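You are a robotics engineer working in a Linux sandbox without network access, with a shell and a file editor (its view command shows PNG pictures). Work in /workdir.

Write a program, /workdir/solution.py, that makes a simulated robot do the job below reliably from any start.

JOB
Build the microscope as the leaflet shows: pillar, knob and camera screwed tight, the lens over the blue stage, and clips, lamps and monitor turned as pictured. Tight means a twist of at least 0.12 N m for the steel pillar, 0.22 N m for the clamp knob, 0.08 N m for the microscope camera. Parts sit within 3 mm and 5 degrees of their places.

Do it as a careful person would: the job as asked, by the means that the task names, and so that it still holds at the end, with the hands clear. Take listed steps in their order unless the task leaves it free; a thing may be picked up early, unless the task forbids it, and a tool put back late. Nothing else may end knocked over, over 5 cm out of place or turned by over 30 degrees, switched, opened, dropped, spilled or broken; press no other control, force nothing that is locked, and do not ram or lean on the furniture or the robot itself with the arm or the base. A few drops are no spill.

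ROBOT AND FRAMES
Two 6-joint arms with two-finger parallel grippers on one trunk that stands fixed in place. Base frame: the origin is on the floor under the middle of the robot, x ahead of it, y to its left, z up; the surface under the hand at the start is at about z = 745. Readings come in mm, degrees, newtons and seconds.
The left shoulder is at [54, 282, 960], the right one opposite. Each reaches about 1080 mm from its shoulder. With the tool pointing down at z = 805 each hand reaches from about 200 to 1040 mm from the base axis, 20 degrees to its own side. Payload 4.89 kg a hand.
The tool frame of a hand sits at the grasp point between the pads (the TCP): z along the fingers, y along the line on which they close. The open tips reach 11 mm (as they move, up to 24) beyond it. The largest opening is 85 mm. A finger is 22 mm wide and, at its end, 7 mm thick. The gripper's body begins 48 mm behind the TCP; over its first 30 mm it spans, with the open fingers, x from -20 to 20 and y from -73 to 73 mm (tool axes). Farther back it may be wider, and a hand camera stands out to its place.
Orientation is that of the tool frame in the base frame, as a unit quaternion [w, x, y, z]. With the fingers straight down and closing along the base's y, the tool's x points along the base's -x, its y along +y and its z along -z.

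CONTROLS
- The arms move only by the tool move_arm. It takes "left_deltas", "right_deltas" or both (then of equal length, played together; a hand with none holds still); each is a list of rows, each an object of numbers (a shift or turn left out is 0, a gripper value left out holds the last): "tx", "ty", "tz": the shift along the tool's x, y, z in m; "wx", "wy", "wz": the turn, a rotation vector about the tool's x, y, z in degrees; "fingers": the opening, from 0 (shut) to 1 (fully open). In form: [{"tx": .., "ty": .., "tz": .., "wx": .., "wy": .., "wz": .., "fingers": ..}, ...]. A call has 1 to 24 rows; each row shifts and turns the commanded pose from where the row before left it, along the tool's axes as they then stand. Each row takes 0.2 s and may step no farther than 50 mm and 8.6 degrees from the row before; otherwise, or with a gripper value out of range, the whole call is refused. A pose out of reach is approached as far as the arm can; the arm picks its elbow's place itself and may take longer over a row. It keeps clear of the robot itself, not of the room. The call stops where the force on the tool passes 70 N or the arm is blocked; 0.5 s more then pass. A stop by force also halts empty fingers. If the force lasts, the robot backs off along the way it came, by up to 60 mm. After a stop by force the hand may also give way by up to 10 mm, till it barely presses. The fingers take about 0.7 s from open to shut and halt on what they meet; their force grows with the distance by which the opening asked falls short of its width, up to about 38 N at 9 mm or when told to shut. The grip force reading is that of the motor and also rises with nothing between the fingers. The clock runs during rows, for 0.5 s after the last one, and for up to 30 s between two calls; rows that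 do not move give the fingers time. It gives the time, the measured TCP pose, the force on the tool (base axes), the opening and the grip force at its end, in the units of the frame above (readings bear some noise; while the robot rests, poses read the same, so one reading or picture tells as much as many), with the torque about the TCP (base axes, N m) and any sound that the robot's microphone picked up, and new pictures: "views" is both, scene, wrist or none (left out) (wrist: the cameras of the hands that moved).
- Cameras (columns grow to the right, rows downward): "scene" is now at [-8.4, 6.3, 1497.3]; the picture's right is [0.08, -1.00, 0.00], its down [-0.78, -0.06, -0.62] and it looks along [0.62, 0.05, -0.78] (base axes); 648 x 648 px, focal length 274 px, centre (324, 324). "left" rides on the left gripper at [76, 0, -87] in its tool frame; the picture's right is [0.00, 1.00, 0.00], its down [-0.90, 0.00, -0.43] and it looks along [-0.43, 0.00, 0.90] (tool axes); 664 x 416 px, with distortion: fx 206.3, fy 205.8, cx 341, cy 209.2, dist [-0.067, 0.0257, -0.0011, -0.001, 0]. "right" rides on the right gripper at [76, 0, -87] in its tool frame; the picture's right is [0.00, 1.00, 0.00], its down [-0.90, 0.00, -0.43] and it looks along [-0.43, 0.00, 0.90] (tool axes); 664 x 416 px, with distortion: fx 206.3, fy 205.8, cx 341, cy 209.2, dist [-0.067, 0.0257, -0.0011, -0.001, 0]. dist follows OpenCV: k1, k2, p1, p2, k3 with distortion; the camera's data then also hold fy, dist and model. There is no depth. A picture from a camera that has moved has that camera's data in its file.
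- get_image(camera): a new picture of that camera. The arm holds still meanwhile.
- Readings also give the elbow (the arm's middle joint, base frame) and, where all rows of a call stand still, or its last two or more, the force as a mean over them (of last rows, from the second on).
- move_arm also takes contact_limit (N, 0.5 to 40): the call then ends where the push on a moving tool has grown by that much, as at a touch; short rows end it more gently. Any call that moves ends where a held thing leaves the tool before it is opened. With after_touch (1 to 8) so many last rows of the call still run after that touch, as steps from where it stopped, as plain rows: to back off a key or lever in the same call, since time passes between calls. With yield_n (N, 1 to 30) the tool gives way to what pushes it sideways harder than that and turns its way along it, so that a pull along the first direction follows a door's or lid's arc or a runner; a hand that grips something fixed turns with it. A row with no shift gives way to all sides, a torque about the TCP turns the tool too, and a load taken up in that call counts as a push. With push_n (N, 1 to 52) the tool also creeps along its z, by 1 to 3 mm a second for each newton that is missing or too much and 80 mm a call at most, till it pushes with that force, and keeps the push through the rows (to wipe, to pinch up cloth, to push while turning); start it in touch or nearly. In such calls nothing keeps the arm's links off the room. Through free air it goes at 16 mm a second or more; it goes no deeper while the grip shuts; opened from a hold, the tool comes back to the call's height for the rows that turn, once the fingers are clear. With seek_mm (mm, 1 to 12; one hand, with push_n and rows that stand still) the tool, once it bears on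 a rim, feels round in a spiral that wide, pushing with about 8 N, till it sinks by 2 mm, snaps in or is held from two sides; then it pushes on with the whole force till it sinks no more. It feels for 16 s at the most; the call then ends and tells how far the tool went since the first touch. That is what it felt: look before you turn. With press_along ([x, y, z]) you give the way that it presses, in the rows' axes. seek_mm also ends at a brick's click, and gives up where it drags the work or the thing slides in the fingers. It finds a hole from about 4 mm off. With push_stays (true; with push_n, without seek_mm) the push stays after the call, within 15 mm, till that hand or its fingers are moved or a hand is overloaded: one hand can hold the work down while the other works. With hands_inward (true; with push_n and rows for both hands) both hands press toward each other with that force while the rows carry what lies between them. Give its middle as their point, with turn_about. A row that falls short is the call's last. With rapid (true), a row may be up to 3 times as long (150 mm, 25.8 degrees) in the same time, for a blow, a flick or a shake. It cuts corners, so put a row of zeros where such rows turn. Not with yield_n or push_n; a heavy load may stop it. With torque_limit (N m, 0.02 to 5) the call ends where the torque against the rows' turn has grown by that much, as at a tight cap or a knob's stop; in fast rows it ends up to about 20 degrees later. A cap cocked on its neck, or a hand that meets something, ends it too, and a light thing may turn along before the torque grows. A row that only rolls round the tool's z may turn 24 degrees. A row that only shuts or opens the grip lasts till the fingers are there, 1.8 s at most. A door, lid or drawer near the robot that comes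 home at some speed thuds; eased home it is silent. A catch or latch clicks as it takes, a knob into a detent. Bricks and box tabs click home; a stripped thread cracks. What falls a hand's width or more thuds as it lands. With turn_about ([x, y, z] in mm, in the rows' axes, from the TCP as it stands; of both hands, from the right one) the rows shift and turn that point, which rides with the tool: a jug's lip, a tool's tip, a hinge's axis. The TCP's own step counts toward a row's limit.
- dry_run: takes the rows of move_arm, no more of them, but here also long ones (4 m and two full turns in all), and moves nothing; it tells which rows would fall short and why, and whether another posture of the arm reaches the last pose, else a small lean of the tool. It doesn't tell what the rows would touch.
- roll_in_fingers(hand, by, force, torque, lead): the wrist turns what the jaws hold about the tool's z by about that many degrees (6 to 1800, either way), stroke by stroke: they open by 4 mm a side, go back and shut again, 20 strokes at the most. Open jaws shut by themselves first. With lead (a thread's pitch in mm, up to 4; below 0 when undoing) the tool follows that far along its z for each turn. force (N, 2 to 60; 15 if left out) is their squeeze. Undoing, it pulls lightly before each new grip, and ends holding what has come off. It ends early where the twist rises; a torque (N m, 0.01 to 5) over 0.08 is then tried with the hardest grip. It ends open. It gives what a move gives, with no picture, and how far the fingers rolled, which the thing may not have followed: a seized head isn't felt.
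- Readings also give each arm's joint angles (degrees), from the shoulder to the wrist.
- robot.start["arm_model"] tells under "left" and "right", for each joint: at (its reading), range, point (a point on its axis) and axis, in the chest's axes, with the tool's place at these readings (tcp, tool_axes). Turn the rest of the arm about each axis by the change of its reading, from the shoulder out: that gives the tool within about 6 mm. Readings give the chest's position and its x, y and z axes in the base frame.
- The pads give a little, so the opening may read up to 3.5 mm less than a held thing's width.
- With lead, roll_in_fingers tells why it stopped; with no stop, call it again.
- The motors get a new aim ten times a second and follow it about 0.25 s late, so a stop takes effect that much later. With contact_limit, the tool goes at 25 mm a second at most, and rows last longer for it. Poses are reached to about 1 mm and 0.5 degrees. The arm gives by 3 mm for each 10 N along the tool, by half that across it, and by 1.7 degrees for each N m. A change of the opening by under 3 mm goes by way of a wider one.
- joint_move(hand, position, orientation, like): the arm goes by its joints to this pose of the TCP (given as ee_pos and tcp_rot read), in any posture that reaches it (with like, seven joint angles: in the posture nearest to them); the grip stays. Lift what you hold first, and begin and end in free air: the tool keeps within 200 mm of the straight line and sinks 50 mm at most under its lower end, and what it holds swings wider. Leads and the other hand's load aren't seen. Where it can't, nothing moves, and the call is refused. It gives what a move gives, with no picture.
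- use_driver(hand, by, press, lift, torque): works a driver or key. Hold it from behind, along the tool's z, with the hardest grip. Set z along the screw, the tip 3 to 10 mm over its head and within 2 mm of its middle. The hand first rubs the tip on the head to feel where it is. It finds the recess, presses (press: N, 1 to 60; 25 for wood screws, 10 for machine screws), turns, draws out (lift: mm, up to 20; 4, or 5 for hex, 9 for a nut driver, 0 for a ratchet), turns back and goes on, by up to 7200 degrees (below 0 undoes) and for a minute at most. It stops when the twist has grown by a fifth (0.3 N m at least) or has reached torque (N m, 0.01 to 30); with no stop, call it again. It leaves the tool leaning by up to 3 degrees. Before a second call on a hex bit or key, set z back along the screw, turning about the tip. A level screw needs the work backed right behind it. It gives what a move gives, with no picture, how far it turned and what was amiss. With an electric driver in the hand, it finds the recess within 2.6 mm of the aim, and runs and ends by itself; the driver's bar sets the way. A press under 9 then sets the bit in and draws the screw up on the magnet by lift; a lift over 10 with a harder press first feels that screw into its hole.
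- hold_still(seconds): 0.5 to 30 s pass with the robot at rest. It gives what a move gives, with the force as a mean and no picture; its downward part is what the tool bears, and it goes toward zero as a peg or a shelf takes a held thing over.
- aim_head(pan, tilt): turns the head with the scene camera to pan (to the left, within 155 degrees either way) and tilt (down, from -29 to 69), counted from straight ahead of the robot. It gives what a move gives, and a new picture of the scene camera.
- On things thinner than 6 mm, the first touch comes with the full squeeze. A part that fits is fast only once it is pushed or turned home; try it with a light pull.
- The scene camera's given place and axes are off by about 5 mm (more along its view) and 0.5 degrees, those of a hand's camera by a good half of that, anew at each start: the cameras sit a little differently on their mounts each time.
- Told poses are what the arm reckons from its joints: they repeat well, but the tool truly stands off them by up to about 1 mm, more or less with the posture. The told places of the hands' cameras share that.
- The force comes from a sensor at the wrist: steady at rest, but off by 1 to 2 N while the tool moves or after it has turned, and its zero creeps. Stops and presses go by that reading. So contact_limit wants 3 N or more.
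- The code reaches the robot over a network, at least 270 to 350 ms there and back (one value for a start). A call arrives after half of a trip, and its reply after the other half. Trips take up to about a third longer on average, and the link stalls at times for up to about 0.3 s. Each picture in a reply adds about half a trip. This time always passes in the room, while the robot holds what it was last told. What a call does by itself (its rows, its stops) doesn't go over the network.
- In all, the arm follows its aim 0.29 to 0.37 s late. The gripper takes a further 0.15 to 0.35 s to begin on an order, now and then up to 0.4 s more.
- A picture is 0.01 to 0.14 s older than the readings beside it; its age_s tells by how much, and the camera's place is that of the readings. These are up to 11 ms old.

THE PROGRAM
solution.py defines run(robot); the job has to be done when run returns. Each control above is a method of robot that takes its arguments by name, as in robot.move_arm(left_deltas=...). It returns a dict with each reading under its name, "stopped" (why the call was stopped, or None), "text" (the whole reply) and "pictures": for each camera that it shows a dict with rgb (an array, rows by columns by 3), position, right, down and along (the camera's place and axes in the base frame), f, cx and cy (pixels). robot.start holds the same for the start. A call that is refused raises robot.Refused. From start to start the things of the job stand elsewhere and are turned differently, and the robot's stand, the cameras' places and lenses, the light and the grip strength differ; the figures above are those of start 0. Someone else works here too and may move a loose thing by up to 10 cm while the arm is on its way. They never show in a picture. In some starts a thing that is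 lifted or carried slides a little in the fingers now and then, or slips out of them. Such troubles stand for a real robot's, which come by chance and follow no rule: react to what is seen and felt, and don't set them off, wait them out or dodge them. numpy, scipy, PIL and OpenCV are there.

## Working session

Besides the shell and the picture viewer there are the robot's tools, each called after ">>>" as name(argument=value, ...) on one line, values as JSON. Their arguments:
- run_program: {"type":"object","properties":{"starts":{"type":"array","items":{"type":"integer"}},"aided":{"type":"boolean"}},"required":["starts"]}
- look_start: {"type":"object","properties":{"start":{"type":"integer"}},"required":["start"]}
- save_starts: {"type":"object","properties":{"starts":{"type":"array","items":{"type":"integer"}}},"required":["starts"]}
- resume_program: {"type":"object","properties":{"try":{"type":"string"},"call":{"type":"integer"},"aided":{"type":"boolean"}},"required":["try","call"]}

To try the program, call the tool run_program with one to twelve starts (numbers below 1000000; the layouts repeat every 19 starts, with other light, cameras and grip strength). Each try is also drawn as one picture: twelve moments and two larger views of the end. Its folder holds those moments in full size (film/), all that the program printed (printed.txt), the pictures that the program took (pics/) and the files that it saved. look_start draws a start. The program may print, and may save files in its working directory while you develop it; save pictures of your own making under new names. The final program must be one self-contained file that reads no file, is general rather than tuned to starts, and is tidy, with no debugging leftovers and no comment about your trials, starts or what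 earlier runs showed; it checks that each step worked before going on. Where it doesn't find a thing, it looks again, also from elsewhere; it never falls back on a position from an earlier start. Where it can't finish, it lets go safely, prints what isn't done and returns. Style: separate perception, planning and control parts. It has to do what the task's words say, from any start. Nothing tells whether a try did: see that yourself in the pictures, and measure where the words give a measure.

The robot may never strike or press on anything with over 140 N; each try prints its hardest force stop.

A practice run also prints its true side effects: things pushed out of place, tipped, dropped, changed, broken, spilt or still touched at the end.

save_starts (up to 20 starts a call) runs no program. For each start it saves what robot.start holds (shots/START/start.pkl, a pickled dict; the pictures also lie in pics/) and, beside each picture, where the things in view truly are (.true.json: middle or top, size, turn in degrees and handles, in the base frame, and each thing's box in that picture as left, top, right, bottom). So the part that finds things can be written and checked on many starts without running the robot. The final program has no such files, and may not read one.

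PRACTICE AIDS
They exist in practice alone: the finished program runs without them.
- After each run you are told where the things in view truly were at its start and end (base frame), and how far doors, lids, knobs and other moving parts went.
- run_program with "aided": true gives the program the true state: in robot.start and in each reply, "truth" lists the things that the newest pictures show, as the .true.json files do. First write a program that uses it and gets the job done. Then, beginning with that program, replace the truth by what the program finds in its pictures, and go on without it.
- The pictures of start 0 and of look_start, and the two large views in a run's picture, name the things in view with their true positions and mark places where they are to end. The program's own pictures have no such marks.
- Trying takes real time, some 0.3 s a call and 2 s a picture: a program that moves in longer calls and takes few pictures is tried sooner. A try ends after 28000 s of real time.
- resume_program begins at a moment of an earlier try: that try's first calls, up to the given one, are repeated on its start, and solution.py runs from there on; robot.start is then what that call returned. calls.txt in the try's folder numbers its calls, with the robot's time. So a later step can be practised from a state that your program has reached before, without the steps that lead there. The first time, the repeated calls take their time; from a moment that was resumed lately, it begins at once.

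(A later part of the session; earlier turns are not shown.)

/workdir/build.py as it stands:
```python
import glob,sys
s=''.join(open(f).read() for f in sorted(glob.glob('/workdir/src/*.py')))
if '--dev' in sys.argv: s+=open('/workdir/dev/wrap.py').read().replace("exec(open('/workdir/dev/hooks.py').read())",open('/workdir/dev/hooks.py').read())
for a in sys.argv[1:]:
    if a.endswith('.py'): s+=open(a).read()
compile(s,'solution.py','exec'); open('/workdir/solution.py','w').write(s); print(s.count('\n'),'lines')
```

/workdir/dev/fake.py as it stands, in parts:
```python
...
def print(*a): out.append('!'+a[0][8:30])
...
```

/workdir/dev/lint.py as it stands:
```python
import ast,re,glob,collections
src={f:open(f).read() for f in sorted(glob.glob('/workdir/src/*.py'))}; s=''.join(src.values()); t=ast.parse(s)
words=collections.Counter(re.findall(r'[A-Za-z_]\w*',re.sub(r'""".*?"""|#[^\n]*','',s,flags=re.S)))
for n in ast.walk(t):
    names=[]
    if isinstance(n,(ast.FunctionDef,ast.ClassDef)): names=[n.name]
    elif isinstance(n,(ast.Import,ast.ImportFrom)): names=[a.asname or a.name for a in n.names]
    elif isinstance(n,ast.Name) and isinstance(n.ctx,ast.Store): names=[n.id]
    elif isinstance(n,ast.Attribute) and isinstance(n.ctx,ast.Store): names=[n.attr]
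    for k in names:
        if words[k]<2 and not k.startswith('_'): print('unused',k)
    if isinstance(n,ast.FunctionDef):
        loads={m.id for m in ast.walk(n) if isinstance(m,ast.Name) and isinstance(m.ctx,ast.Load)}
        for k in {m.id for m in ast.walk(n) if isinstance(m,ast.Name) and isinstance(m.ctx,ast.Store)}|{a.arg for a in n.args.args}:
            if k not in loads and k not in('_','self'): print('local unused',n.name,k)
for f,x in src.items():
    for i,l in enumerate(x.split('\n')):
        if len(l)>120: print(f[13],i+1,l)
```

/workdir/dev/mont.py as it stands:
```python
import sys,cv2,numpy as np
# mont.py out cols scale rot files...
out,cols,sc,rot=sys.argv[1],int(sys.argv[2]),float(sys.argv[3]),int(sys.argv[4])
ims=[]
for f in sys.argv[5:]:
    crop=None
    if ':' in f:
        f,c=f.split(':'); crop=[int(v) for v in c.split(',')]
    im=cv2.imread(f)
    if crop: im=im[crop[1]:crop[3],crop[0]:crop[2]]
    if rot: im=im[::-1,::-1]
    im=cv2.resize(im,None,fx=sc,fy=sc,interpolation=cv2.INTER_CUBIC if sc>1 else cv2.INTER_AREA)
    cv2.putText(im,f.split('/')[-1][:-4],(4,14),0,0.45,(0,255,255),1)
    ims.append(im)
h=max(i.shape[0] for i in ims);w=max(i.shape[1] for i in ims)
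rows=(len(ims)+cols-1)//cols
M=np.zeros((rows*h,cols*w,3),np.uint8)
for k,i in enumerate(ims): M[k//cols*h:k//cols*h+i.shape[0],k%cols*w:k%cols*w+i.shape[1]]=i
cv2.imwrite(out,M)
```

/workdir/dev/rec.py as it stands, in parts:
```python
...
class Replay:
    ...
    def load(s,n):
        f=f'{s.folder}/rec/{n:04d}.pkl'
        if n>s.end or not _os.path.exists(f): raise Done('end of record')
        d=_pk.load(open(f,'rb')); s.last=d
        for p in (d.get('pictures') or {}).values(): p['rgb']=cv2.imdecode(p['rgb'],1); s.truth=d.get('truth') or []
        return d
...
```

```bash
cd /workdir && python3 - <<'E'
import ast,tokenize,io,glob
for f in sorted(glob.glob('src/[adefh]_*.py')):
    s=open(f).read(); print('##',f)
    for t in tokenize.generate_tokens(io.StringIO(s).readline):
        if t.type==tokenize.COMMENT and '====' not in t.string: print('  ',t.line.strip()[:130])
    for n in ast.walk(ast.parse(s)):
        if isinstance(n,(ast.FunctionDef,ast.ClassDef)) and ast.get_docstring(n): print('  ',n.name+':',ast.get_docstring(n).replace('\n',' ')[:170])
E
```

```text
## src/a_geometry.py
   # Geometry
   # Shapes
   turn: The turn by a rotation vector in degrees about a point.
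   frame: The pose with this z axis whose x axis is nearest to the given one.
   gap: Distance and angle between two poses.
   swing: The smallest turn that takes direction a to direction b.
   between: Evenly spaced poses after a, up to and including b.
   line_edge: Edge samples as rows of point, tangent, radius of the rounding, and the way that a rounded corner faces.
   Rod: A cylinder or cone from a to b, possibly bored. `rims` tells which of its ends show an edge.
   Block: A box over three ranges. `soft` rounds all of its edges, `corner` the upright ones alone.
   Shape: A union of convex solids, with samples of its edges and of its skin.
   Body: A shape at a pose.
   rim: Points in order round the bottom face (level -1) or the top face (level 1).
   half_of: For each point 0 or 1: at which end of the shape's longest side it lies.
   heights: How far each point lies outside each plane: solids by planes by points.
   hides: Whether the shape, grown by the margin, lies between each point and the eye.
   outline: Points and tangents of all edges as they lie for this eye, hidden ones included.
## src/d_search.py
   # Perception: finding things by their colours
   learn_table_colour: Takes the bluer part of what a camera shows of the work area as the table.
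   floor_labels: Numbers each pixel by the floor whose top it looks at; 0 for their sides, the hand and the room beyond.
   background: The median colour round each pixel on its own floor; a chequer of black and white keeps other pixels neutral.
   colours_of: For each named colour, a picture of how well each pixel matches it, from 0 to 255.  Steel mirrors its surroundings, so it is known only by standing out from the floor.
   unexplained: A mask of the pixels that should show a bare floor.
   Evidence: Level maps over a part of the table of how far the views agree that a point shows a colour.
   laid: The pose of a part that lies this way on the plane z = 0, with its middle over the origin.
   template: Probes (colour, point, weight): points of the part that show a colour, and points beside it that don't.
   candidates: Rough poses at which the colours fit the kind best, with their scores.
## src/e_world.py
   # Perception: what stands where
   POSSIBLE, CERTAIN = 0.22, 0.42      # scores of a thing's likeness
   slot: Slot = None       # where it is built in
   score: float = 0.0      # how well the last views of it agreed with its pose
   proven: bool = False    # whether it has been seen on its seat
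   canonical: Among the poses that look the same, the one whose z and y axes point most nearly up.
   rocked: The body's pose, tipped either way about its two level main axes so that its ends move by a finger's width.
   colour_at: How well those of the points that the view sees show a colour, from 0 to 1.
   colour_match: How well the visible parts of a body show their colours.
   screen_faces_backward: Whether the side of the monitor that should be its dark screen looks like its white back.
   World: The table in its corner of the room, and the things on it.
   pose_in_hand: Where a held part is: just where it was gripped, unless the view shows that it slid. Sets its score.  One view hardly tells distance, so only slides downward and across t
   missing: The kinds of the parts whose places are not known.
   seat: Where a slot's part belongs, given where its host is.
   screens: The things that may hide this one.
   floor_heights: The height of the table, board, rail or base under each point.
   laid_flat: The nearest pose in which the part lies flat on what is under it.
   likeness: How much the views look like this part at this pose; nothing if another thing is already there.
   recognise: Fits a loose part where it is thought to be, and scores it. It lies flat unless the views show it to lean.
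   guesses: Rough poses for a part: on its peg, on the table or what lies on it, and fallen on the built-in focus arm.
   find: The likeliest part of this kind among what the evidence leaves unexplained, or None.
   take_stock: Adds those of the missing parts that the views seem to show, and gives them.
   turn_board_to: A board looks alike both ways round, but for the part that stands on its peg.
   read_overview: Forgets the loose parts, and roughly places leaflet, base and boards by a picture of the head's camera.
   sharpen: Tells by nearer views just where a large thing is and, of a board, which one it is.
   locate_base: Finds the base within a hand's width of where it was thought to be, by its outline and then by its pins.
   carried_by: A part of the assembly with all that is built on it.
   confirm: Refits a loose part without turning it over, and scores it by the newest view.
   track: Refits a part of the assembly, and before it those that it stands on.
   track_seated: Fits a part that should be on its seat, but may be turned, stand too high or lie askew.
   gone_from: The loose parts that this view would show plainly if they were still in their places.
## src/f_kinematics.py
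   # Planning: the arm's kinematics
   self.limits[1, 0], self.limits[2, 1] = -56, 154     # folded further, the arm meets the trunk or itself
   Kinematics: Closed-form postures of a six-joint arm with an offset wrist, elbow up.  The last joint is counted as a roll: anticlockwise as seen from behind the tool.
   wrist_axes: The wrist's centre, the forward and sideways axes of the arm's plane, and the fifth joint's axis.
   links: Balls (centre, radius) that cover forearm and wrist; None if the pose is out of reach.
   route: Poses along the straight line to the goal, closer together at both ends.  The tool turns the way that keeps the last joint in range.
## src/h_holds.py
   # Planning: how to hold a part and where to take it
   MOST_TILT = 63      # of the tool from the vertical
   SPOT_RADIUS = 35    # of the level patch on which a part is set down
   EASY_REACH = 560    # how far ahead of the robot the arms work best
   GRAZING = 0.2       # the least clearance of the fingers
   tool: np.ndarray    # the tool's pose in the part's frame
   Station: A pose of the part at which the hand takes or leaves it, and how far the fingers open there.
   side_cost: Rises as a place lies farther on the other arm's side of the table.
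   approaches: The closing and pointing directions of the tool that suit a grip of a part at this pose.
   holds_of: All ways to pinch a part by these grips with the finger tips above what it lies on.
   standoff: How far the tool backs off from a hold to be clear of the part.
   station: How the hand can come to, or go from, this hold; None if there is no room. It may brush a part that it held.
   transfers: Ways to take a thing to one of its goals, cheapest first; the costly checks are put off as long as possible.  `spaces` gives each arm's free space and cost, `goals_for` t
   alike_for: Of the turns that leave a part looking the same, the one with its held end on top and the hand on its y side.
   fitting_holds: The holds with which a part can go on its seat.
   seat_goals: Poses in which a part may go on its seat. One that has to point a certain way can be turned there afterwards.
   free_spots: Level, roomy places near a part on which to set it down, with their costs.
   useful_rests: Ways to leave a part for a better hold, with their costs: upright if it can be, else on its side, else as it is.  A flat part may be let go on a slant, from which it sett
   rest_goals: Poses in which to set a part down, clear of all else.
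   goals_as_held: Poses in which a part, tilted as it now is, or else the hand that holds it, just touches a free place.
   arc: The poses of a part as it turns about its own axis.
```

```bash
cd /workdir && python3 build.py && python3 dev/lint.py && grep -c "open(" solution.py
```

```text
2605 lines
unused run
0
```

>>> run_program(starts=[140,141,142,143,144,145,146,147,148,155])

```text
start 140: the program ran to its end; ended at 2560 s after 857 calls; force stops 0; side effects: none; picture: runs/035_start140/film.png
truly, at the start (base frame, mm): microscope base middle [522.0, 29.0, 764.0], turned -101.0 degrees; stage plate middle [399.0, 402.0, 766.0], turned -87.0 degrees; stage clip middle [474.0, 264.0, 764.0], turned 1.0 degrees; spot lamp middle [542.0, 394.0, 763.0], turned -77.0 degrees; stage clip middle [499.0, 168.0, 754.0], turned -141.0 degrees; spot lamp middle [288.0, 294.0, 753.0], turned 178.0 degrees; spacer sleeve middle [675.0, -291.0, 760.0], turned 90.0 degrees; focus arm middle [457.0, -251.0, 775.0], turned -167.0 degrees; brass washer middle [405.0, 297.0, 764.0], turned -87.0 degrees; zoom lens middle [665.0, -387.0, 791.0], turned -176.0 degrees; small monitor middle [603.0, 368.0, 814.0], turned -87.0 degrees; steel pillar middle [581.0, -132.0, 828.0], turned -90.0 degrees; clamp knob middle [283.0, -145.0, 754.0], turned 31.0 degrees; microscope camera middle [318.0, 85.0, 768.0], turned 38.0 degrees; parts board middle [484.0, -217.0, 756.0], turned -90.0 degrees; microscope leaflet middle [762.0, 29.0, 878.0], turned -90.0 degrees
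truly, at the end (base frame, mm): microscope base middle [522.0, 29.0, 764.0], turned -101.0 degrees; stage plate middle [499.0, 33.0, 767.0], turned -139.0 degrees; stage clip middle [492.0, -4.0, 773.0], turned 80.0 degrees; spot lamp middle [550.0, 79.0, 803.0], turned -140.0 degrees; stage clip middle [505.0, 70.0, 773.0], turned -102.0 degrees; spot lamp middle [531.0, -28.0, 803.0], turned 118.0 degrees; spacer sleeve middle [597.0, 15.0, 817.0], turned 44.0 degrees; focus arm middle [540.0, -5.0, 881.0], turned -101.0 degrees; brass washer middle [598.0, 15.0, 903.0], turned -105.0 degrees; zoom lens middle [500.0, 34.0, 870.0], turned -168.0 degrees; small monitor middle [583.0, -62.0, 935.0], turned -102.0 degrees; clamp knob middle [597.0, 15.0, 914.0], turned 2.0 degrees; microscope camera middle [499.0, 34.0, 934.0], turned -9.0 degrees; peg board middle [494.0, 352.0, 759.0], turned -87.0 degrees; parts board middle [484.0, -217.0, 756.0], turned -90.0 degrees
The steel pillar is tight at 0.20 N m.
The clamp knob is tight at 0.37 N m.
The microscope camera is tight at 0.19 N m.

start 141: the program ran to its end; ended at 1935 s after 715 calls; force stops 0; side effects: none; picture: runs/035_start141/film.png
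truly, at the start (base frame, mm): microscope base middle [585.0, -19.0, 764.0], turned -96.0 degrees; stage plate middle [557.0, 271.0, 766.0], turned -91.0 degrees; stage clip middle [542.0, 89.0, 765.0], turned 179.0 degrees; spot lamp middle [483.0, 329.0, 758.0], turned -153.0 degrees; stage clip middle [883.0, 182.0, 754.0], turned 123.0 degrees; spot lamp middle [656.0, 318.0, 759.0], turned -4.0 degrees; spacer sleeve middle [754.0, -82.0, 790.0], turned -177.0 degrees; focus arm middle [809.0, -432.0, 779.0], turned -145.0 degrees; brass washer middle [555.0, 166.0, 764.0], turned -91.0 degrees; zoom lens middle [488.0, -212.0, 791.0], turned -155.0 degrees; small monitor middle [758.0, 222.0, 814.0], turned -91.0 degrees; steel pillar middle [799.0, -242.0, 828.0], turned -92.0 degrees; clamp knob middle [631.0, -193.0, 760.0], turned -153.0 degrees; microscope camera middle [609.0, -263.0, 778.0], turned 11.0 degrees; peg board middle [648.0, 214.0, 759.0], turned -91.0 degrees; parts board middle [699.0, -324.0, 756.0], turned -92.0 degrees
truly, at the end (base frame, mm): microscope base middle [585.0, -19.0, 764.0], turned -97.0 degrees; stage plate middle [560.0, -16.0, 767.0], turned -119.0 degrees; stage clip middle [557.0, -53.0, 773.0], turned 83.0 degrees; spot lamp middle [597.0, -75.0, 803.0], turned 122.0 degrees; stage clip middle [565.0, 21.0, 773.0], turned -96.0 degrees; spot lamp middle [610.0, 32.0, 803.0], turned -133.0 degrees; spacer sleeve middle [661.0, -27.0, 817.0], turned -174.0 degrees; focus arm middle [605.0, -52.0, 880.0], turned -96.0 degrees; brass washer middle [593.0, -48.0, 767.0], turned -57.0 degrees; zoom lens middle [488.0, -212.0, 791.0], turned -155.0 degrees; small monitor middle [758.0, 222.0, 814.0], turned -91.0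 degrees; steel pillar middle [660.0, -28.0, 845.0], turned -73.0 degrees; clamp knob middle [631.0, -193.0, 760.0], turned -153.0 degrees; microscope camera middle [609.0, -263.0, 778.0], turned 11.0 degrees; peg board middle [648.0, 214.0, 759.0], turned -91.0 degrees; parts board middle [699.0, -324.0, 756.0], turned -92.0 degrees
Mishap: the stage clip slid in the fingers.
Mishap: the stage clip slipped out of the fingers.
The steel pillar is tight at 0.20 N m.
Mishap: the brass washer slipped out of the fingers.
Mishap: the brass washer was not on its seat.
Mishap: there is no way to take the brass washer.
Mishap: there is no way to take the brass washer.
Mishap: there is no way to take the brass washer.
Mishap: there is no way to take the brass washer.
Mishap: there is no way to take the brass washer.
Mishap: there is no way to take the brass washer.
Mishap: there is no way to take the brass washer.
Mishap: there is no way to take the brass washer.
Mishap: there is no way to take the brass washer.
Mishap: there is no way to take the brass washer.
Mishap: there is no way to take the brass washer.
Not done: the brass washer is not in its place.
Not done: the clamp knob is not in its place.
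Not done: the zoom lens is not in its place.
Not done: the microscope camera is not in its place.
Not done: the small monitor is not in its place.

start 142: the program ran to its end; ended at 3017 s after 977 calls; force stops 0; side effects: none; picture: runs/035_start142/film.png
truly, at the start (base frame, mm): microscope base middle [557.0, 6.0, 764.0], turned -93.0 degrees; stage plate middle [515.0, 302.0, 766.0], turned -94.0 degrees; stage clip middle [646.0, 444.0, 754.0], turned -40.0 degrees; spot lamp middle [602.0, 253.0, 763.0], turned -164.0 degrees; stage clip middle [417.0, 247.0, 754.0], turned -148.0 degrees; spot lamp middle [466.0, 422.0, 753.0], turned 179.0 degrees; spacer sleeve middle [720.0, -269.0, 790.0], turned 18.0 degrees; focus arm middle [438.0, -294.0, 775.0], turned -155.0 degrees; brass washer middle [507.0, 198.0, 764.0], turned -94.0 degrees; zoom lens middle [570.0, -433.0, 791.0], turned -52.0 degrees; small monitor middle [713.0, 242.0, 814.0], turned -94.0 degrees; steel pillar middle [631.0, -163.0, 828.0], turned -89.0 degrees; clamp knob middle [551.0, -183.0, 764.0], turned -12.0 degrees; microscope camera middle [795.0, -260.0, 768.0], turned 120.0 degrees; peg board middle [603.0, 240.0, 759.0], turned -94.0 degrees; parts board middle [536.0, -251.0, 756.0], turned -89.0 degrees
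truly, at the end (base frame, mm): microscope base middle [559.0, 5.0, 764.0], turned -94.0 degrees; stage plate middle [535.0, 6.0, 767.0], turned -125.0 degrees; stage clip middle [532.0, -31.0, 773.0], turned 85.0 degrees; spot lamp middle [581.0, 57.0, 803.0], turned -131.0 degrees; stage clip middle [537.0, 44.0, 773.0], turned -94.0 degrees; spot lamp middle [574.0, -50.0, 803.0], turned 123.0 degrees; spacer sleeve middle [635.0, 0.0, 817.0], turned 44.0 degrees; focus arm middle [581.0, -27.0, 882.0], turned -94.0 degrees; brass washer middle [635.0, -1.0, 903.0], turned -105.0 degrees; zoom lens middle [535.0, 6.0, 870.0], turned -33.0 degrees; small monitor middle [630.0, -78.0, 935.0], turned -93.0 degrees; clamp knob middle [634.0, 0.0, 914.0], turned -33.0 degrees; microscope camera middle [535.0, 6.0, 935.0], turned 120.0 degrees; parts board middle [536.0, -251.0, 756.0], turned -89.0 degrees; peg board middle [603.0, 240.0, 759.0], turned -94.0 degrees
Mishap: the spot lamp slipped out of the fingers.
Mishap: the steel pillar does not go down to its seat.
Mishap: the steel pillar does not go down to its seat.
The steel pillar is tight at 0.20 N m.
Mishap: the clamp knob was not where it had been seen.
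The clamp knob is tight at 0.37 N m.
The microscope camera is tight at 0.16 N m.

start 143: the program ran to its end; ended at 2686 s after 920 calls; force stops 0; side effects: none; picture: runs/035_start143/film.png
truly, at the start (base frame, mm): microscope base middle [461.0, -31.0, 764.0], turned -90.0 degrees; stage plate middle [421.0, 330.0, 766.0], turned -99.0 degrees; stage clip middle [318.0, 256.0, 754.0], turned 122.0 degrees; spot lamp middle [466.0, 188.0, 763.0], turned 19.0 degrees; stage clip middle [556.0, 121.0, 756.0], turned -94.0 degrees; spot lamp middle [621.0, 333.0, 764.0], turned 171.0 degrees; spacer sleeve middle [387.0, -154.0, 790.0], turned -149.0 degrees; focus arm middle [462.0, -444.0, 775.0], turned 149.0 degrees; brass washer middle [405.0, 226.0, 764.0], turned -99.0 degrees; zoom lens middle [759.0, -346.0, 791.0], turned -33.0 degrees; small monitor middle [614.0, 254.0, 814.0], turned -99.0 degrees; steel pillar middle [560.0, -240.0, 828.0], turned -90.0 degrees; clamp knob middle [680.0, -323.0, 754.0], turned 104.0 degrees; microscope camera middle [277.0, -257.0, 768.0], turned -113.0 degrees; microscope leaflet middle [769.0, -50.0, 878.0], turned -90.0 degrees; peg board middle [504.0, 261.0, 759.0], turned -99.0 degrees
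truly, at the end (base frame, mm): microscope base middle [461.0, -32.0, 764.0], turned -90.0 degrees; stage plate middle [437.0, -32.0, 767.0], turned -145.0 degrees; stage clip middle [438.0, 5.0, 773.0], turned -90.0 degrees; spot lamp middle [481.0, 22.0, 803.0], turned -126.0 degrees; stage clip middle [437.0, -69.0, 773.0], turned 90.0 degrees; spot lamp middle [480.0, -86.0, 803.0], turned 128.0 degrees; spacer sleeve middle [537.0, -32.0, 817.0], turned -135.0 degrees; focus arm middle [486.0, -63.0, 882.0], turned -90.0 degrees; brass washer middle [538.0, -32.0, 903.0], turned -129.0 degrees; zoom lens middle [438.0, -32.0, 870.0], turned -17.0 degrees; small monitor middle [538.0, -110.0, 935.0], turned -90.0 degrees; steel pillar middle [537.0, -32.0, 845.0], turned -74.0 degrees; clamp knob middle [537.0, -32.0, 914.0], turned 100.0 degrees; microscope camera middle [438.0, -32.0, 935.0], turned -117.0 degrees; peg board middle [504.0, 261.0, 759.0], turned -99.0 degrees; parts board middle [463.0, -325.0, 756.0], turned -90.0 degrees
Mishap: there is no way to take the spot lamp.
The steel pillar is tight at 0.20 N m.
The clamp knob is tight at 0.37 N m.
The microscope camera is tight at 0.17 N m.

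start 144: the program ran to its end; ended at 3996 s after 1433 calls; force stops 0; side effects: none; picture: runs/035_start144/film.png
truly, at the start (base frame, mm): microscope base middle [540.0, -24.0, 764.0], turned -106.0 degrees; stage plate middle [440.0, 345.0, 766.0], turned -95.0 degrees; stage clip middle [585.0, 118.0, 754.0], turned -19.0 degrees; spot lamp middle [334.0, 366.0, 753.0], turned -2.0 degrees; stage clip middle [392.0, 133.0, 754.0], turned 122.0 degrees; spot lamp middle [534.0, 332.0, 763.0], turned -123.0 degrees; spacer sleeve middle [761.0, -301.0, 759.0], turned -91.0 degrees; focus arm middle [515.0, -333.0, 775.0], turned -91.0 degrees; brass washer middle [430.0, 240.0, 764.0], turned -95.0 degrees; zoom lens middle [764.0, -412.0, 766.0], turned -111.0 degrees; small monitor middle [637.0, 281.0, 814.0], turned -95.0 degrees; steel pillar middle [660.0, -206.0, 828.0], turned -91.0 degrees; clamp knob middle [353.0, -276.0, 754.0], turned 58.0 degrees; microscope camera middle [630.0, -280.0, 778.0], turned -161.0 degrees; parts board middle [560.0, -289.0, 756.0], turned -91.0 degrees; peg board middle [527.0, 281.0, 759.0], turned -95.0 degrees
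truly, at the end (base frame, mm): microscope base middle [540.0, -24.0, 764.0], turned -106.0 degrees; stage plate middle [517.0, -18.0, 767.0], turned -131.0 degrees; stage clip middle [507.0, -54.0, 773.0], turned 74.0 degrees; spot lamp middle [543.0, -81.0, 803.0], turned 113.0 degrees; stage clip middle [527.0, 19.0, 773.0], turned -106.0 degrees; spot lamp middle [573.0, 22.0, 803.0], turned -142.0 degrees; spacer sleeve middle [613.0, -45.0, 817.0], turned -41.0 degrees; focus arm middle [555.0, -60.0, 882.0], turned -106.0 degrees; brass washer middle [613.0, -45.0, 903.0], turned -118.0 degrees; zoom lens middle [516.0, -18.0, 870.0], turned -40.0 degrees; small monitor middle [637.0, 281.0, 814.0], turned -95.0 degrees; clamp knob middle [613.0, -45.0, 914.0], turned 47.0 degrees; microscope camera middle [516.0, -18.0, 937.0], turned 29.0 degrees; peg board middle [527.0, 281.0, 759.0], turned -95.0 degrees; parts board middle [560.0, -289.0, 756.0], turned -91.0 degrees
Mishap: the fingers did not close on the stage plate as they should.
Mishap: the stage clip was not where it had been seen.
The steel pillar is tight at 0.20 N m.
Mishap: the spacer sleeve slipped out of the fingers.
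The clamp knob is tight at 0.37 N m.
Mishap: the microscope camera slipped out of the fingers.
Mishap: the microscope camera slipped out of the fingers.
Mishap: there is no way to take the microscope camera.
Mishap: the microscope camera was not where it had been seen.
Mishap: there is no way to take the microscope camera.
Mishap: there is no way to take the microscope camera.
Mishap: there is no way to take the microscope camera.
Mishap: the microscope camera does not find its thread.
Mishap: the microscope camera does not find its thread.
Mishap: the microscope camera does not find its thread.
Mishap: the microscope camera does not find its thread.
Mishap: the fingers met something on their way round the microscope camera.
Not done: the microscope camera is not tight.
Not done: the small monitor is not in its place.

start 145: the program ran to its end; ended at 2572 s after 899 calls; force stops 0; side effects: none; picture: runs/035_start145/film.png
truly, at the start (base frame, mm): microscope base middle [503.0, 40.0, 764.0], turned -1.0 degrees; stage plate middle [347.0, 365.0, 766.0], turned -94.0 degrees; stage clip middle [326.0, 109.0, 754.0], turned -72.0 degrees; spot lamp middle [346.0, 466.0, 753.0], turned 32.0 degrees; stage clip middle [502.0, 505.0, 754.0], turned 123.0 degrees; spot lamp middle [431.0, 445.0, 760.0], turned 171.0 degrees; spacer sleeve middle [296.0, -97.0, 790.0], turned -21.0 degrees; focus arm middle [408.0, -270.0, 775.0], turned -19.0 degrees; brass washer middle [340.0, 261.0, 764.0], turned -94.0 degrees; zoom lens middle [599.0, -260.0, 801.0], turned 144.0 degrees; small monitor middle [545.0, 308.0, 814.0], turned -94.0 degrees; steel pillar middle [569.0, -137.0, 828.0], turned -92.0 degrees; clamp knob middle [420.0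, -419.0, 754.0], turned -141.0 degrees; microscope camera middle [479.0, -108.0, 778.0], turned -86.0 degrees; microscope leaflet middle [756.0, 28.0, 878.0], turned -90.0 degrees; peg board middle [435.0, 305.0, 759.0], turned -94.0 degrees
truly, at the end (base frame, mm): microscope base middle [503.0, 40.0, 764.0], turned -1.0 degrees; stage plate middle [503.0, 15.0, 767.0], turned -138.0 degrees; stage clip middle [465.0, 17.0, 773.0], turned -1.0 degrees; spot lamp middle [450.0, 60.0, 803.0], turned -38.0 degrees; stage clip middle [540.0, 15.0, 773.0], turned 178.0 degrees; spot lamp middle [557.0, 58.0, 803.0], turned -145.0 degrees; spacer sleeve middle [505.0, 116.0, 817.0], turned -10.0 degrees; focus arm middle [534.0, 63.0, 882.0], turned -2.0 degrees; brass washer middle [505.0, 117.0, 903.0], turned -108.0 degrees; zoom lens middle [502.0, 17.0, 870.0], turned 141.0 degrees; small monitor middle [583.0, 114.0, 935.0], turned -2.0 degrees; clamp knob middle [505.0, 116.0, 914.0], turned -118.0 degrees; microscope camera middle [502.0, 17.0, 934.0], turned -106.0 degrees; parts board middle [469.0, -219.0, 756.0], turned -92.0 degrees; peg board middle [435.0, 305.0, 759.0], turned -94.0 degrees
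Mishap: the spot lamp slid in the fingers.
The steel pillar is tight at 0.20 N m.
The clamp knob is tight at 0.37 N m.
The microscope camera is tight at 0.15 N m.

start 146: the program ran to its end; ended at 2667 s after 911 calls; force stops 0; side effects: none; picture: runs/035_start146/film.png
truly, at the start (base frame, mm): microscope base middle [531.0, 15.0, 764.0], turned 112.0 degrees; stage plate middle [480.0, 339.0, 766.0], turned -97.0 degrees; stage clip middle [554.0, 391.0, 764.0], turned 54.0 degrees; spot lamp middle [701.0, 68.0, 753.0], turned -9.0 degrees; stage clip middle [625.0, 197.0, 764.0], turned -57.0 degrees; spot lamp middle [733.0, 299.0, 755.0], turned 114.0 degrees; spacer sleeve middle [697.0, -42.0, 790.0], turned -45.0 degrees; focus arm middle [532.0, -377.0, 775.0], turned -16.0 degrees; brass washer middle [468.0, 234.0, 764.0], turned -97.0 degrees; zoom lens middle [406.0, -216.0, 791.0], turned 55.0 degrees; small monitor middle [676.0, 270.0, 814.0], turned -97.0 degrees; steel pillar middle [697.0, -205.0, 828.0], turned -87.0 degrees; clamp knob middle [693.0, -307.0, 764.0], turned 15.0 degrees; microscope camera middle [790.0, -379.0, 767.0], turned 89.0 degrees; peg board middle [566.0, 273.0, 759.0], turned -97.0 degrees; parts board middle [604.0, -295.0, 756.0], turned -87.0 degrees
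truly, at the end (base frame, mm): microscope base middle [529.0, 12.0, 764.0], turned 110.0 degrees; stage plate middle [552.0, 19.0, 767.0], turned -137.0 degrees; stage clip middle [539.0, 55.0, 773.0], turned -70.0 degrees; spot lamp middle [493.0, 56.0, 803.0], turned -31.0 degrees; stage clip middle [564.0, -16.0, 773.0], turned 110.0 degrees; spot lamp middle [530.0, -45.0, 803.0], turned 71.0 degrees; spacer sleeve middle [458.0, -14.0, 817.0], turned -35.0 degrees; focus arm middle [497.0, 32.0, 881.0], turned 110.0 degrees; brass washer middle [457.0, -14.0, 903.0], turned -125.0 degrees; zoom lens middle [552.0, 20.0, 870.0], turned 49.0 degrees; small monitor middle [431.0, 60.0, 935.0], turned 110.0 degrees; clamp knob middle [458.0, -14.0, 914.0], turned 1.0 degrees; microscope camera middle [552.0, 20.0, 934.0], turned -23.0 degrees; peg board middle [566.0, 273.0, 759.0], turned -97.0 degrees; parts board middle [604.0, -295.0, 756.0], turned -87.0 degrees
Mishap: the stage clip was not where it had been seen.
Mishap: the spot lamp slid in the fingers.
The steel pillar is tight at 0.20 N m.
The clamp knob is tight at 0.37 N m.
The microscope camera is tight at 0.16 N m.

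start 147: the program ran to its end; ended at 2593 s after 866 calls; force stops 0; side effects: none; picture: runs/035_start147/film.png
truly, at the start (base frame, mm): microscope base middle [513.0, -77.0, 764.0], turned 173.0 degrees; stage plate middle [370.0, 270.0, 766.0], turned -90.0 degrees; stage clip middle [466.0, 88.0, 756.0], turned 77.0 degrees; spot lamp middle [281.0, 95.0, 753.0], turned -100.0 degrees; stage clip middle [711.0, 238.0, 754.0], turned -115.0 degrees; spot lamp middle [482.0, 169.0, 763.0], turned 41.0 degrees; spacer sleeve middle [359.0, -221.0, 800.0], turned -59.0 degrees; focus arm middle [395.0, -427.0, 775.0], turned -143.0 degrees; brass washer middle [370.0, 165.0, 764.0], turned -90.0 degrees; zoom lens middle [648.0, -385.0, 791.0], turned 28.0 degrees; small monitor middle [572.0, 225.0, 814.0], turned -90.0 degrees; steel pillar middle [560.0, -240.0, 828.0], turned -90.0 degrees; clamp knob middle [331.0, 19.0, 754.0], turned 62.0 degrees; microscope camera middle [328.0, -97.0, 768.0], turned -86.0 degrees; peg board middle [462.0, 215.0, 759.0], turned -90.0 degrees; microscope leaflet middle [770.0, -49.0, 878.0], turned -90.0 degrees
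truly, at the end (base frame, mm): microscope base middle [513.0, -77.0, 764.0], turned 173.0 degrees; stage plate middle [517.0, -53.0, 767.0], turned -120.0 degrees; stage clip middle [553.0, -58.0, 773.0], turned 173.0 degrees; spot lamp middle [457.0, -90.0, 803.0], turned 31.0 degrees; stage clip middle [479.0, -49.0, 773.0], turned -7.0 degrees; spot lamp middle [564.0, -103.0, 803.0], turned 135.0 degrees; spacer sleeve middle [503.0, -153.0, 817.0], turned -60.0 degrees; focus arm middle [479.0, -97.0, 881.0], turned 173.0 degrees; brass washer middle [503.0, -153.0, 903.0], turned -116.0 degrees; zoom lens middle [516.0, -54.0, 870.0], turned 36.0 degrees; small monitor middle [426.0, -143.0, 935.0], turned 173.0 degrees; steel pillar middle [503.0, -153.0, 845.0], turned -76.0 degrees; clamp knob middle [503.0, -153.0, 914.0], turned 21.0 degrees; microscope camera middle [516.0, -54.0, 934.0], turned -125.0 degrees; parts board middle [463.0, -325.0, 756.0], turned -90.0 degrees; peg board middle [462.0, 215.0, 759.0], turned -90.0 degrees
Mishap: the stage plate slipped out of the fingers.
Mishap: the spot lamp slid in the fingers.
The steel pillar is tight at 0.20 N m.
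The clamp knob is tight at 0.37 N m.
The microscope camera is tight at 0.19 N m.

start 148: the program ran to its end; ended at 2716 s after 927 calls; force stops 0; side effects: none; picture: runs/035_start148/film.png
truly, at the start (base frame, mm): microscope base middle [590.0, -25.0, 764.0], turned -85.0 degrees; stage plate middle [475.0, 366.0, 766.0], turned -95.0 degrees; stage clip middle [591.0, 355.0, 764.0], turned 1.0 degrees; spot lamp middle [587.0, 164.0, 760.0], turned -10.0 degrees; stage clip middle [618.0, 233.0, 764.0], turned 31.0 degrees; spot lamp middle [580.0, 275.0, 763.0], turned 161.0 degrees; spacer sleeve middle [795.0, -258.0, 790.0], turned -130.0 degrees; focus arm middle [474.0, -316.0, 775.0], turned 137.0 degrees; brass washer middle [466.0, 261.0, 764.0], turned -95.0 degrees; zoom lens middle [611.0, -383.0, 801.0], turned 18.0 degrees; small monitor middle [673.0, 304.0, 814.0], turned -95.0 degrees; steel pillar middle [625.0, -197.0, 828.0], turned -92.0 degrees; clamp knob middle [495.0, 134.0, 754.0], turned -62.0 degrees; microscope camera middle [423.0, -4.0, 768.0], turned -36.0 degrees; microscope leaflet middle [854.0, 32.0, 878.0], turned -94.0 degrees; peg board middle [563.0, 303.0, 759.0], turned -95.0 degrees
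truly, at the end (base frame, mm): microscope base middle [590.0, -25.0, 764.0], turned -85.0 degrees; stage plate middle [566.0, -27.0, 767.0], turned -132.0 degrees; stage clip middle [569.0, -65.0, 773.0], turned 96.0 degrees; spot lamp middle [614.0, -77.0, 803.0], turned 134.0 degrees; stage clip middle [562.0, 10.0, 773.0], turned -87.0 degrees; spot lamp middle [604.0, 30.0, 803.0], turned -121.0 degrees; spacer sleeve middle [665.0, -18.0, 817.0], turned -112.0 degrees; focus arm middle [616.0, -52.0, 882.0], turned -85.0 degrees; brass washer middle [666.0, -18.0, 903.0], turned -113.0 degrees; zoom lens middle [566.0, -25.0, 870.0], turned 23.0 degrees; small monitor middle [672.0, -96.0, 935.0], turned -86.0 degrees; clamp knob middle [665.0, -18.0, 914.0], turned -98.0 degrees; microscope camera middle [566.0, -25.0, 935.0], turned -66.0 degrees; peg board middle [563.0, 303.0, 759.0], turned -95.0 degrees; parts board middle [526.0, -279.0, 756.0], turned -92.0 degrees
Mishap: the spot lamp slid in the fingers.
The steel pillar is tight at 0.20 N m.
The clamp knob is tight at 0.37 N m.
The microscope camera is tight at 0.17 N m.

start 155: the program ran to its end; ended at 2405 s after 825 calls; force stops 0; side effects: none; picture: runs/035_start155/film.png
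truly, at the start (base frame, mm): microscope base middle [591.0, 87.0, 764.0], turned -92.0 degrees; stage plate middle [470.0, 420.0, 766.0], turned -90.0 degrees; stage clip middle [759.0, 329.0, 754.0], turned -46.0 degrees; spot lamp middle [365.0, 326.0, 753.0], turned -5.0 degrees; stage clip middle [474.0, 222.0, 754.0], turned -83.0 degrees; spot lamp middle [576.0, 533.0, 753.0], turned 143.0 degrees; spacer sleeve middle [417.0, -99.0, 800.0], turned -129.0 degrees; focus arm middle [404.0, -262.0, 775.0], turned -71.0 degrees; brass washer middle [470.0, 315.0, 764.0], turned -90.0 degrees; zoom lens middle [770.0, -336.0, 791.0], turned -62.0 degrees; small monitor middle [672.0, 375.0, 814.0], turned -90.0 degrees; steel pillar middle [630.0, -132.0, 828.0], turned -90.0 degrees; clamp knob middle [447.0, 7.0, 754.0], turned 16.0 degrees; microscope camera middle [545.0, -296.0, 778.0], turned -178.0 degrees; parts board middle [532.0, -217.0, 756.0], turned -90.0 degrees; peg board middle [562.0, 365.0, 759.0], turned -90.0 degrees
truly, at the end (base frame, mm): microscope base middle [592.0, 87.0, 764.0], turned -92.0 degrees; stage plate middle [568.0, 88.0, 767.0], turned -127.0 degrees; stage clip middle [566.0, 51.0, 773.0], turned 88.0 degrees; spot lamp middle [613.0, 141.0, 803.0], turned -130.0 degrees; stage clip middle [569.0, 126.0, 773.0], turned -92.0 degrees; spot lamp middle [608.0, 32.0, 803.0], turned 127.0 degrees; spacer sleeve middle [667.0, 84.0, 817.0], turned -132.0 degrees; focus arm middle [615.0, 56.0, 881.0], turned -92.0 degrees; brass washer middle [668.0, 84.0, 903.0], turned -107.0 degrees; zoom lens middle [569.0, 89.0, 870.0], turned -49.0 degrees; small monitor middle [665.0, 6.0, 935.0], turned -93.0 degrees; clamp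 knob middle [668.0, 84.0, 914.0], turned -16.0 degrees; microscope camera middle [568.0, 89.0, 934.0], turned -166.0 degrees; parts board middle [532.0, -217.0, 756.0], turned -90.0 degrees; peg board middle [562.0, 365.0, 759.0], turned -90.0 degrees
Mishap: the fingers did not close on the stage plate as they should.
Mishap: the spot lamp slid in the fingers.
The steel pillar is tight at 0.20 N m.
The clamp knob is tight at 0.37 N m.
The microscope camera is tight at 0.15 N m.
```

```bash
cd /workdir && cp solution.py keep/solution_035.py && cat > dev/pl.py <<'E'
import glob,json,sys
run,a,b=sys.argv[1],int(sys.argv[2]),int(sys.argv[3])
for f in sorted(glob.glob(f'/workdir/runs/{run}/pics/*.json'),key=lambda f:int(f.split('/')[-1].split('_')[0])):
    j=json.load(open(f)); n=f.split('/')[-1]
    if a<=int(n.split('_')[0])<=b: print(n[:-5].replace('_right','r').replace('_left','l'),'%d,%d,%d'%tuple(j['position']),end='; ')
print()
E
python3 dev/pl.py 035_start144 960 1600; python3 dev/pl.py 035_start141 560 660
```

```text
960l 677,54,1071; 963l 448,55,1070; 969r 447,-465,1069; 972r 677,-465,1069; 975r 677,-205,1070; 978r 446,-206,1069; 983l 665,148,956; 987l 807,186,997; 990l 448,456,1071; 993l 677,457,1071; 996l 678,197,1071; 999l 448,197,1071; 1005r 446,-322,1070; 1008r 675,-323,1069; 1011r 676,-62,1069; 1014r 448,-62,1071; 1021l 672,77,954; 1025l 777,-26,994; 1028l 743,73,994; 1031l 666,149,955; 1035l 663,152,966; 1039l 806,190,1006; 1042l 725,227,1071; 1046l 724,76,1070; 1051l 662,160,945; 1055l 805,198,986; 1058l 757,142,947; 1061l 665,115,947; 1065l 665,114,946; 1069l 808,152,985; 1073l 756,142,946; 1076l 664,116,946; 1080l 663,117,944; 1084l 778,51,985; 1089l 726,195,1071; 1093l 726,45,1071; 1096l 703,85,972; 1100l 780,217,972; 1104l 740,225,986; 1107l 664,149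,946; 1110l 397,386,1070; 1113l 628,386,1071; 1116l 628,126,1071; 1119l 398,124,1070; 1122l 667,-26,947; 1126l 809,11,986; 1132r 480,-275,964; 1136r 622,-313,963; 1139r 590,-330,960; 1143r 485,-225,959; 1149r 474,-263,924; 1158r 448,-54,1093; 1160r 486,-33,1086; 1231r 514,-51,1120; 1233r 515,-51,1090; 1304r 546,-26,1121; 1306r 543,-25,1089; 1376r 543,-25,1119; 1378r 543,-25,1089; 1449r 554,-291,926; 1456r 516,-328,961; 1460r 553,-186,960; 1466r 476,-259,923; 1472r 476,-259,960; 1476r 619,-297,960; 1482r 552,-324,924; 1491r 553,-85,1093; 1493r 550,-78,1069; 
567r 644,-103,1097; 570r 644,-102,1068; 580r 605,-129,1055; 583r 539,-15,1054; 589l 486,203,925; 593l 553,88,925; 600l 481,190,909; 615l 593,10,1068; 618l 660,-103,1068; 621l 662,-101,1071; 625l 623,41,1071; 628l 738,-25,1071; 632l 648,49,1065; 637l 648,-100,1065; 641l 515,-48,1024; 644l 629,-115,1024; 649l 515,-49,1016; 653l 668,-48,1016; 657l 667,-48,1016; 
```

```bash
cd /workdir/runs/035_start144/pics; python3 ../../../dev/mont.py /tmp/a.png 5 0.8 1 $(for n in 983_left 1025_left 1051_left 1080_left 1122_left 1132_right 1143_right 1149_right 1158_right 1160_right 1233_right 1306_right 1378_right 1449_right 1460_right 1466_right 1476_right 1482_right 1491_right 1493_right; do echo ${n}.png:171,20,511,320; done); ls | sort -n | tail -8
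```

```text
1476_right.json
1476_right.png
1482_right.json
1482_right.png
1491_right.json
1491_right.png
1493_right.json
1493_right.png
```

View /tmp/a.png

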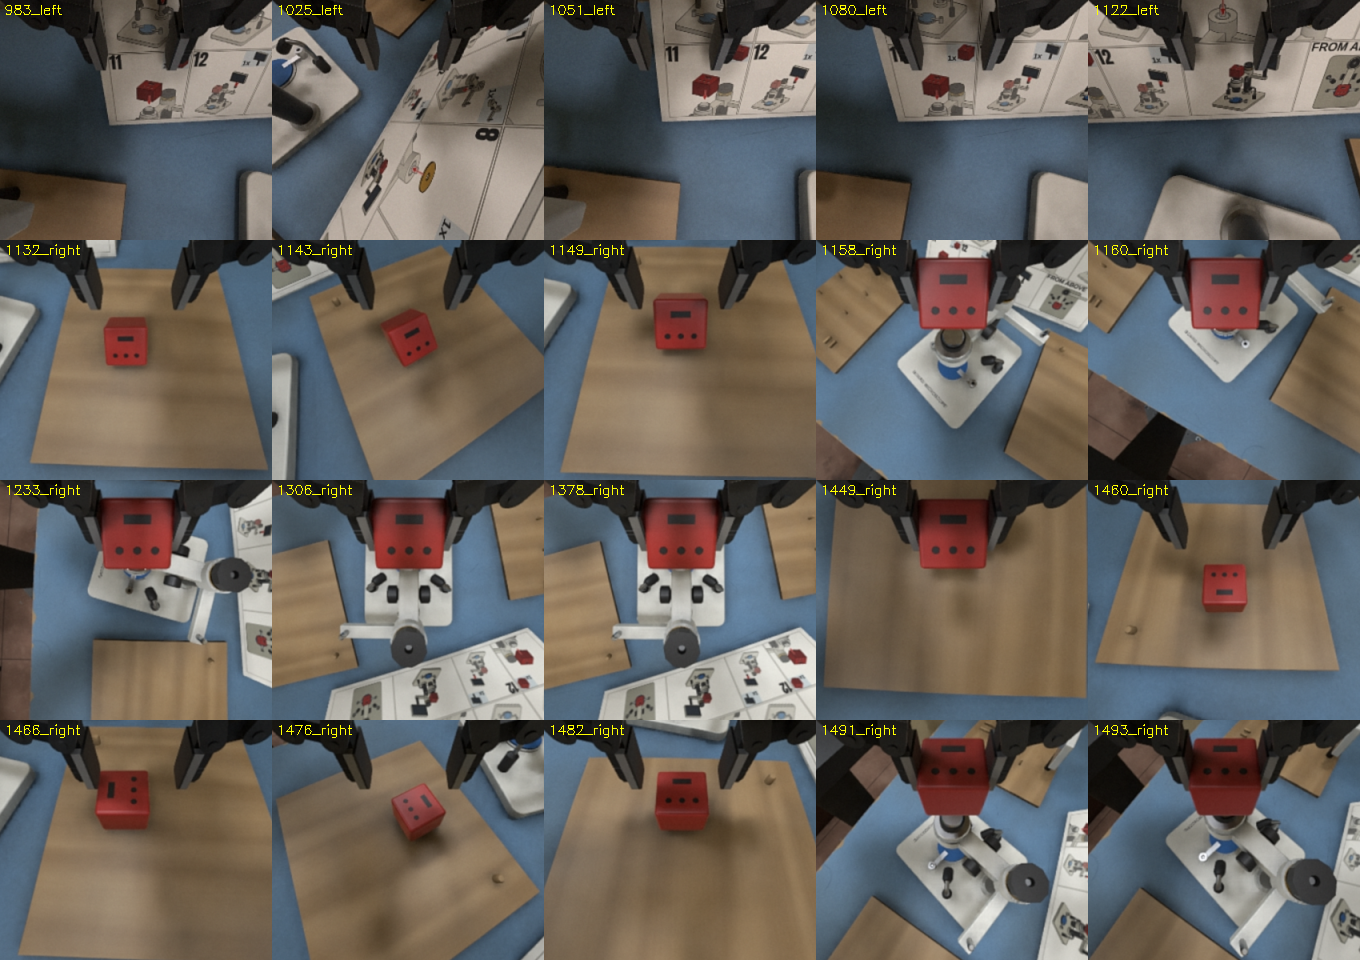

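```bash
cd /workdir/runs/035_start141/pics; python3 ../../../dev/pl.py 035_start141 660 800; python3 ../../../dev/mont.py /tmp/a.png 4 1 1 $(for n in 600_left 615_left 618_left 632_left 637_left 641_left 644_left 653_left; do echo ${n}.png:171,20,511,320; done)
```

```text
661l 514,-49,1015; 665l 577,25,1065; 669l 577,-124,1065; 673l 525,-86,1017; 677l 667,-48,1017; 680l 667,-48,1017; 684l 524,-86,1016; 688l 514,-48,1016; 692l 667,-49,1017; 696l 667,-49,1016; 700l 525,-87,1016; 705l 577,26,1064; 709l 577,-124,1065; 713l 524,-86,1016; 717l 667,-49,1016; 720l 667,-49,1016; 724l 514,-48,1016; 728l 514,-48,1016; 732l 667,-48,1016; 736l 667,-48,1016; 740l 514,-50,1017; 744l 578,25,1064; 748l 578,-124,1064; 751l 525,-86,1016; 756l 667,-48,1016; 760l 513,-48,1016; 764l 668,-48,1016; 769l 514,-48,1015; 773l 666,-48,1016; 
```

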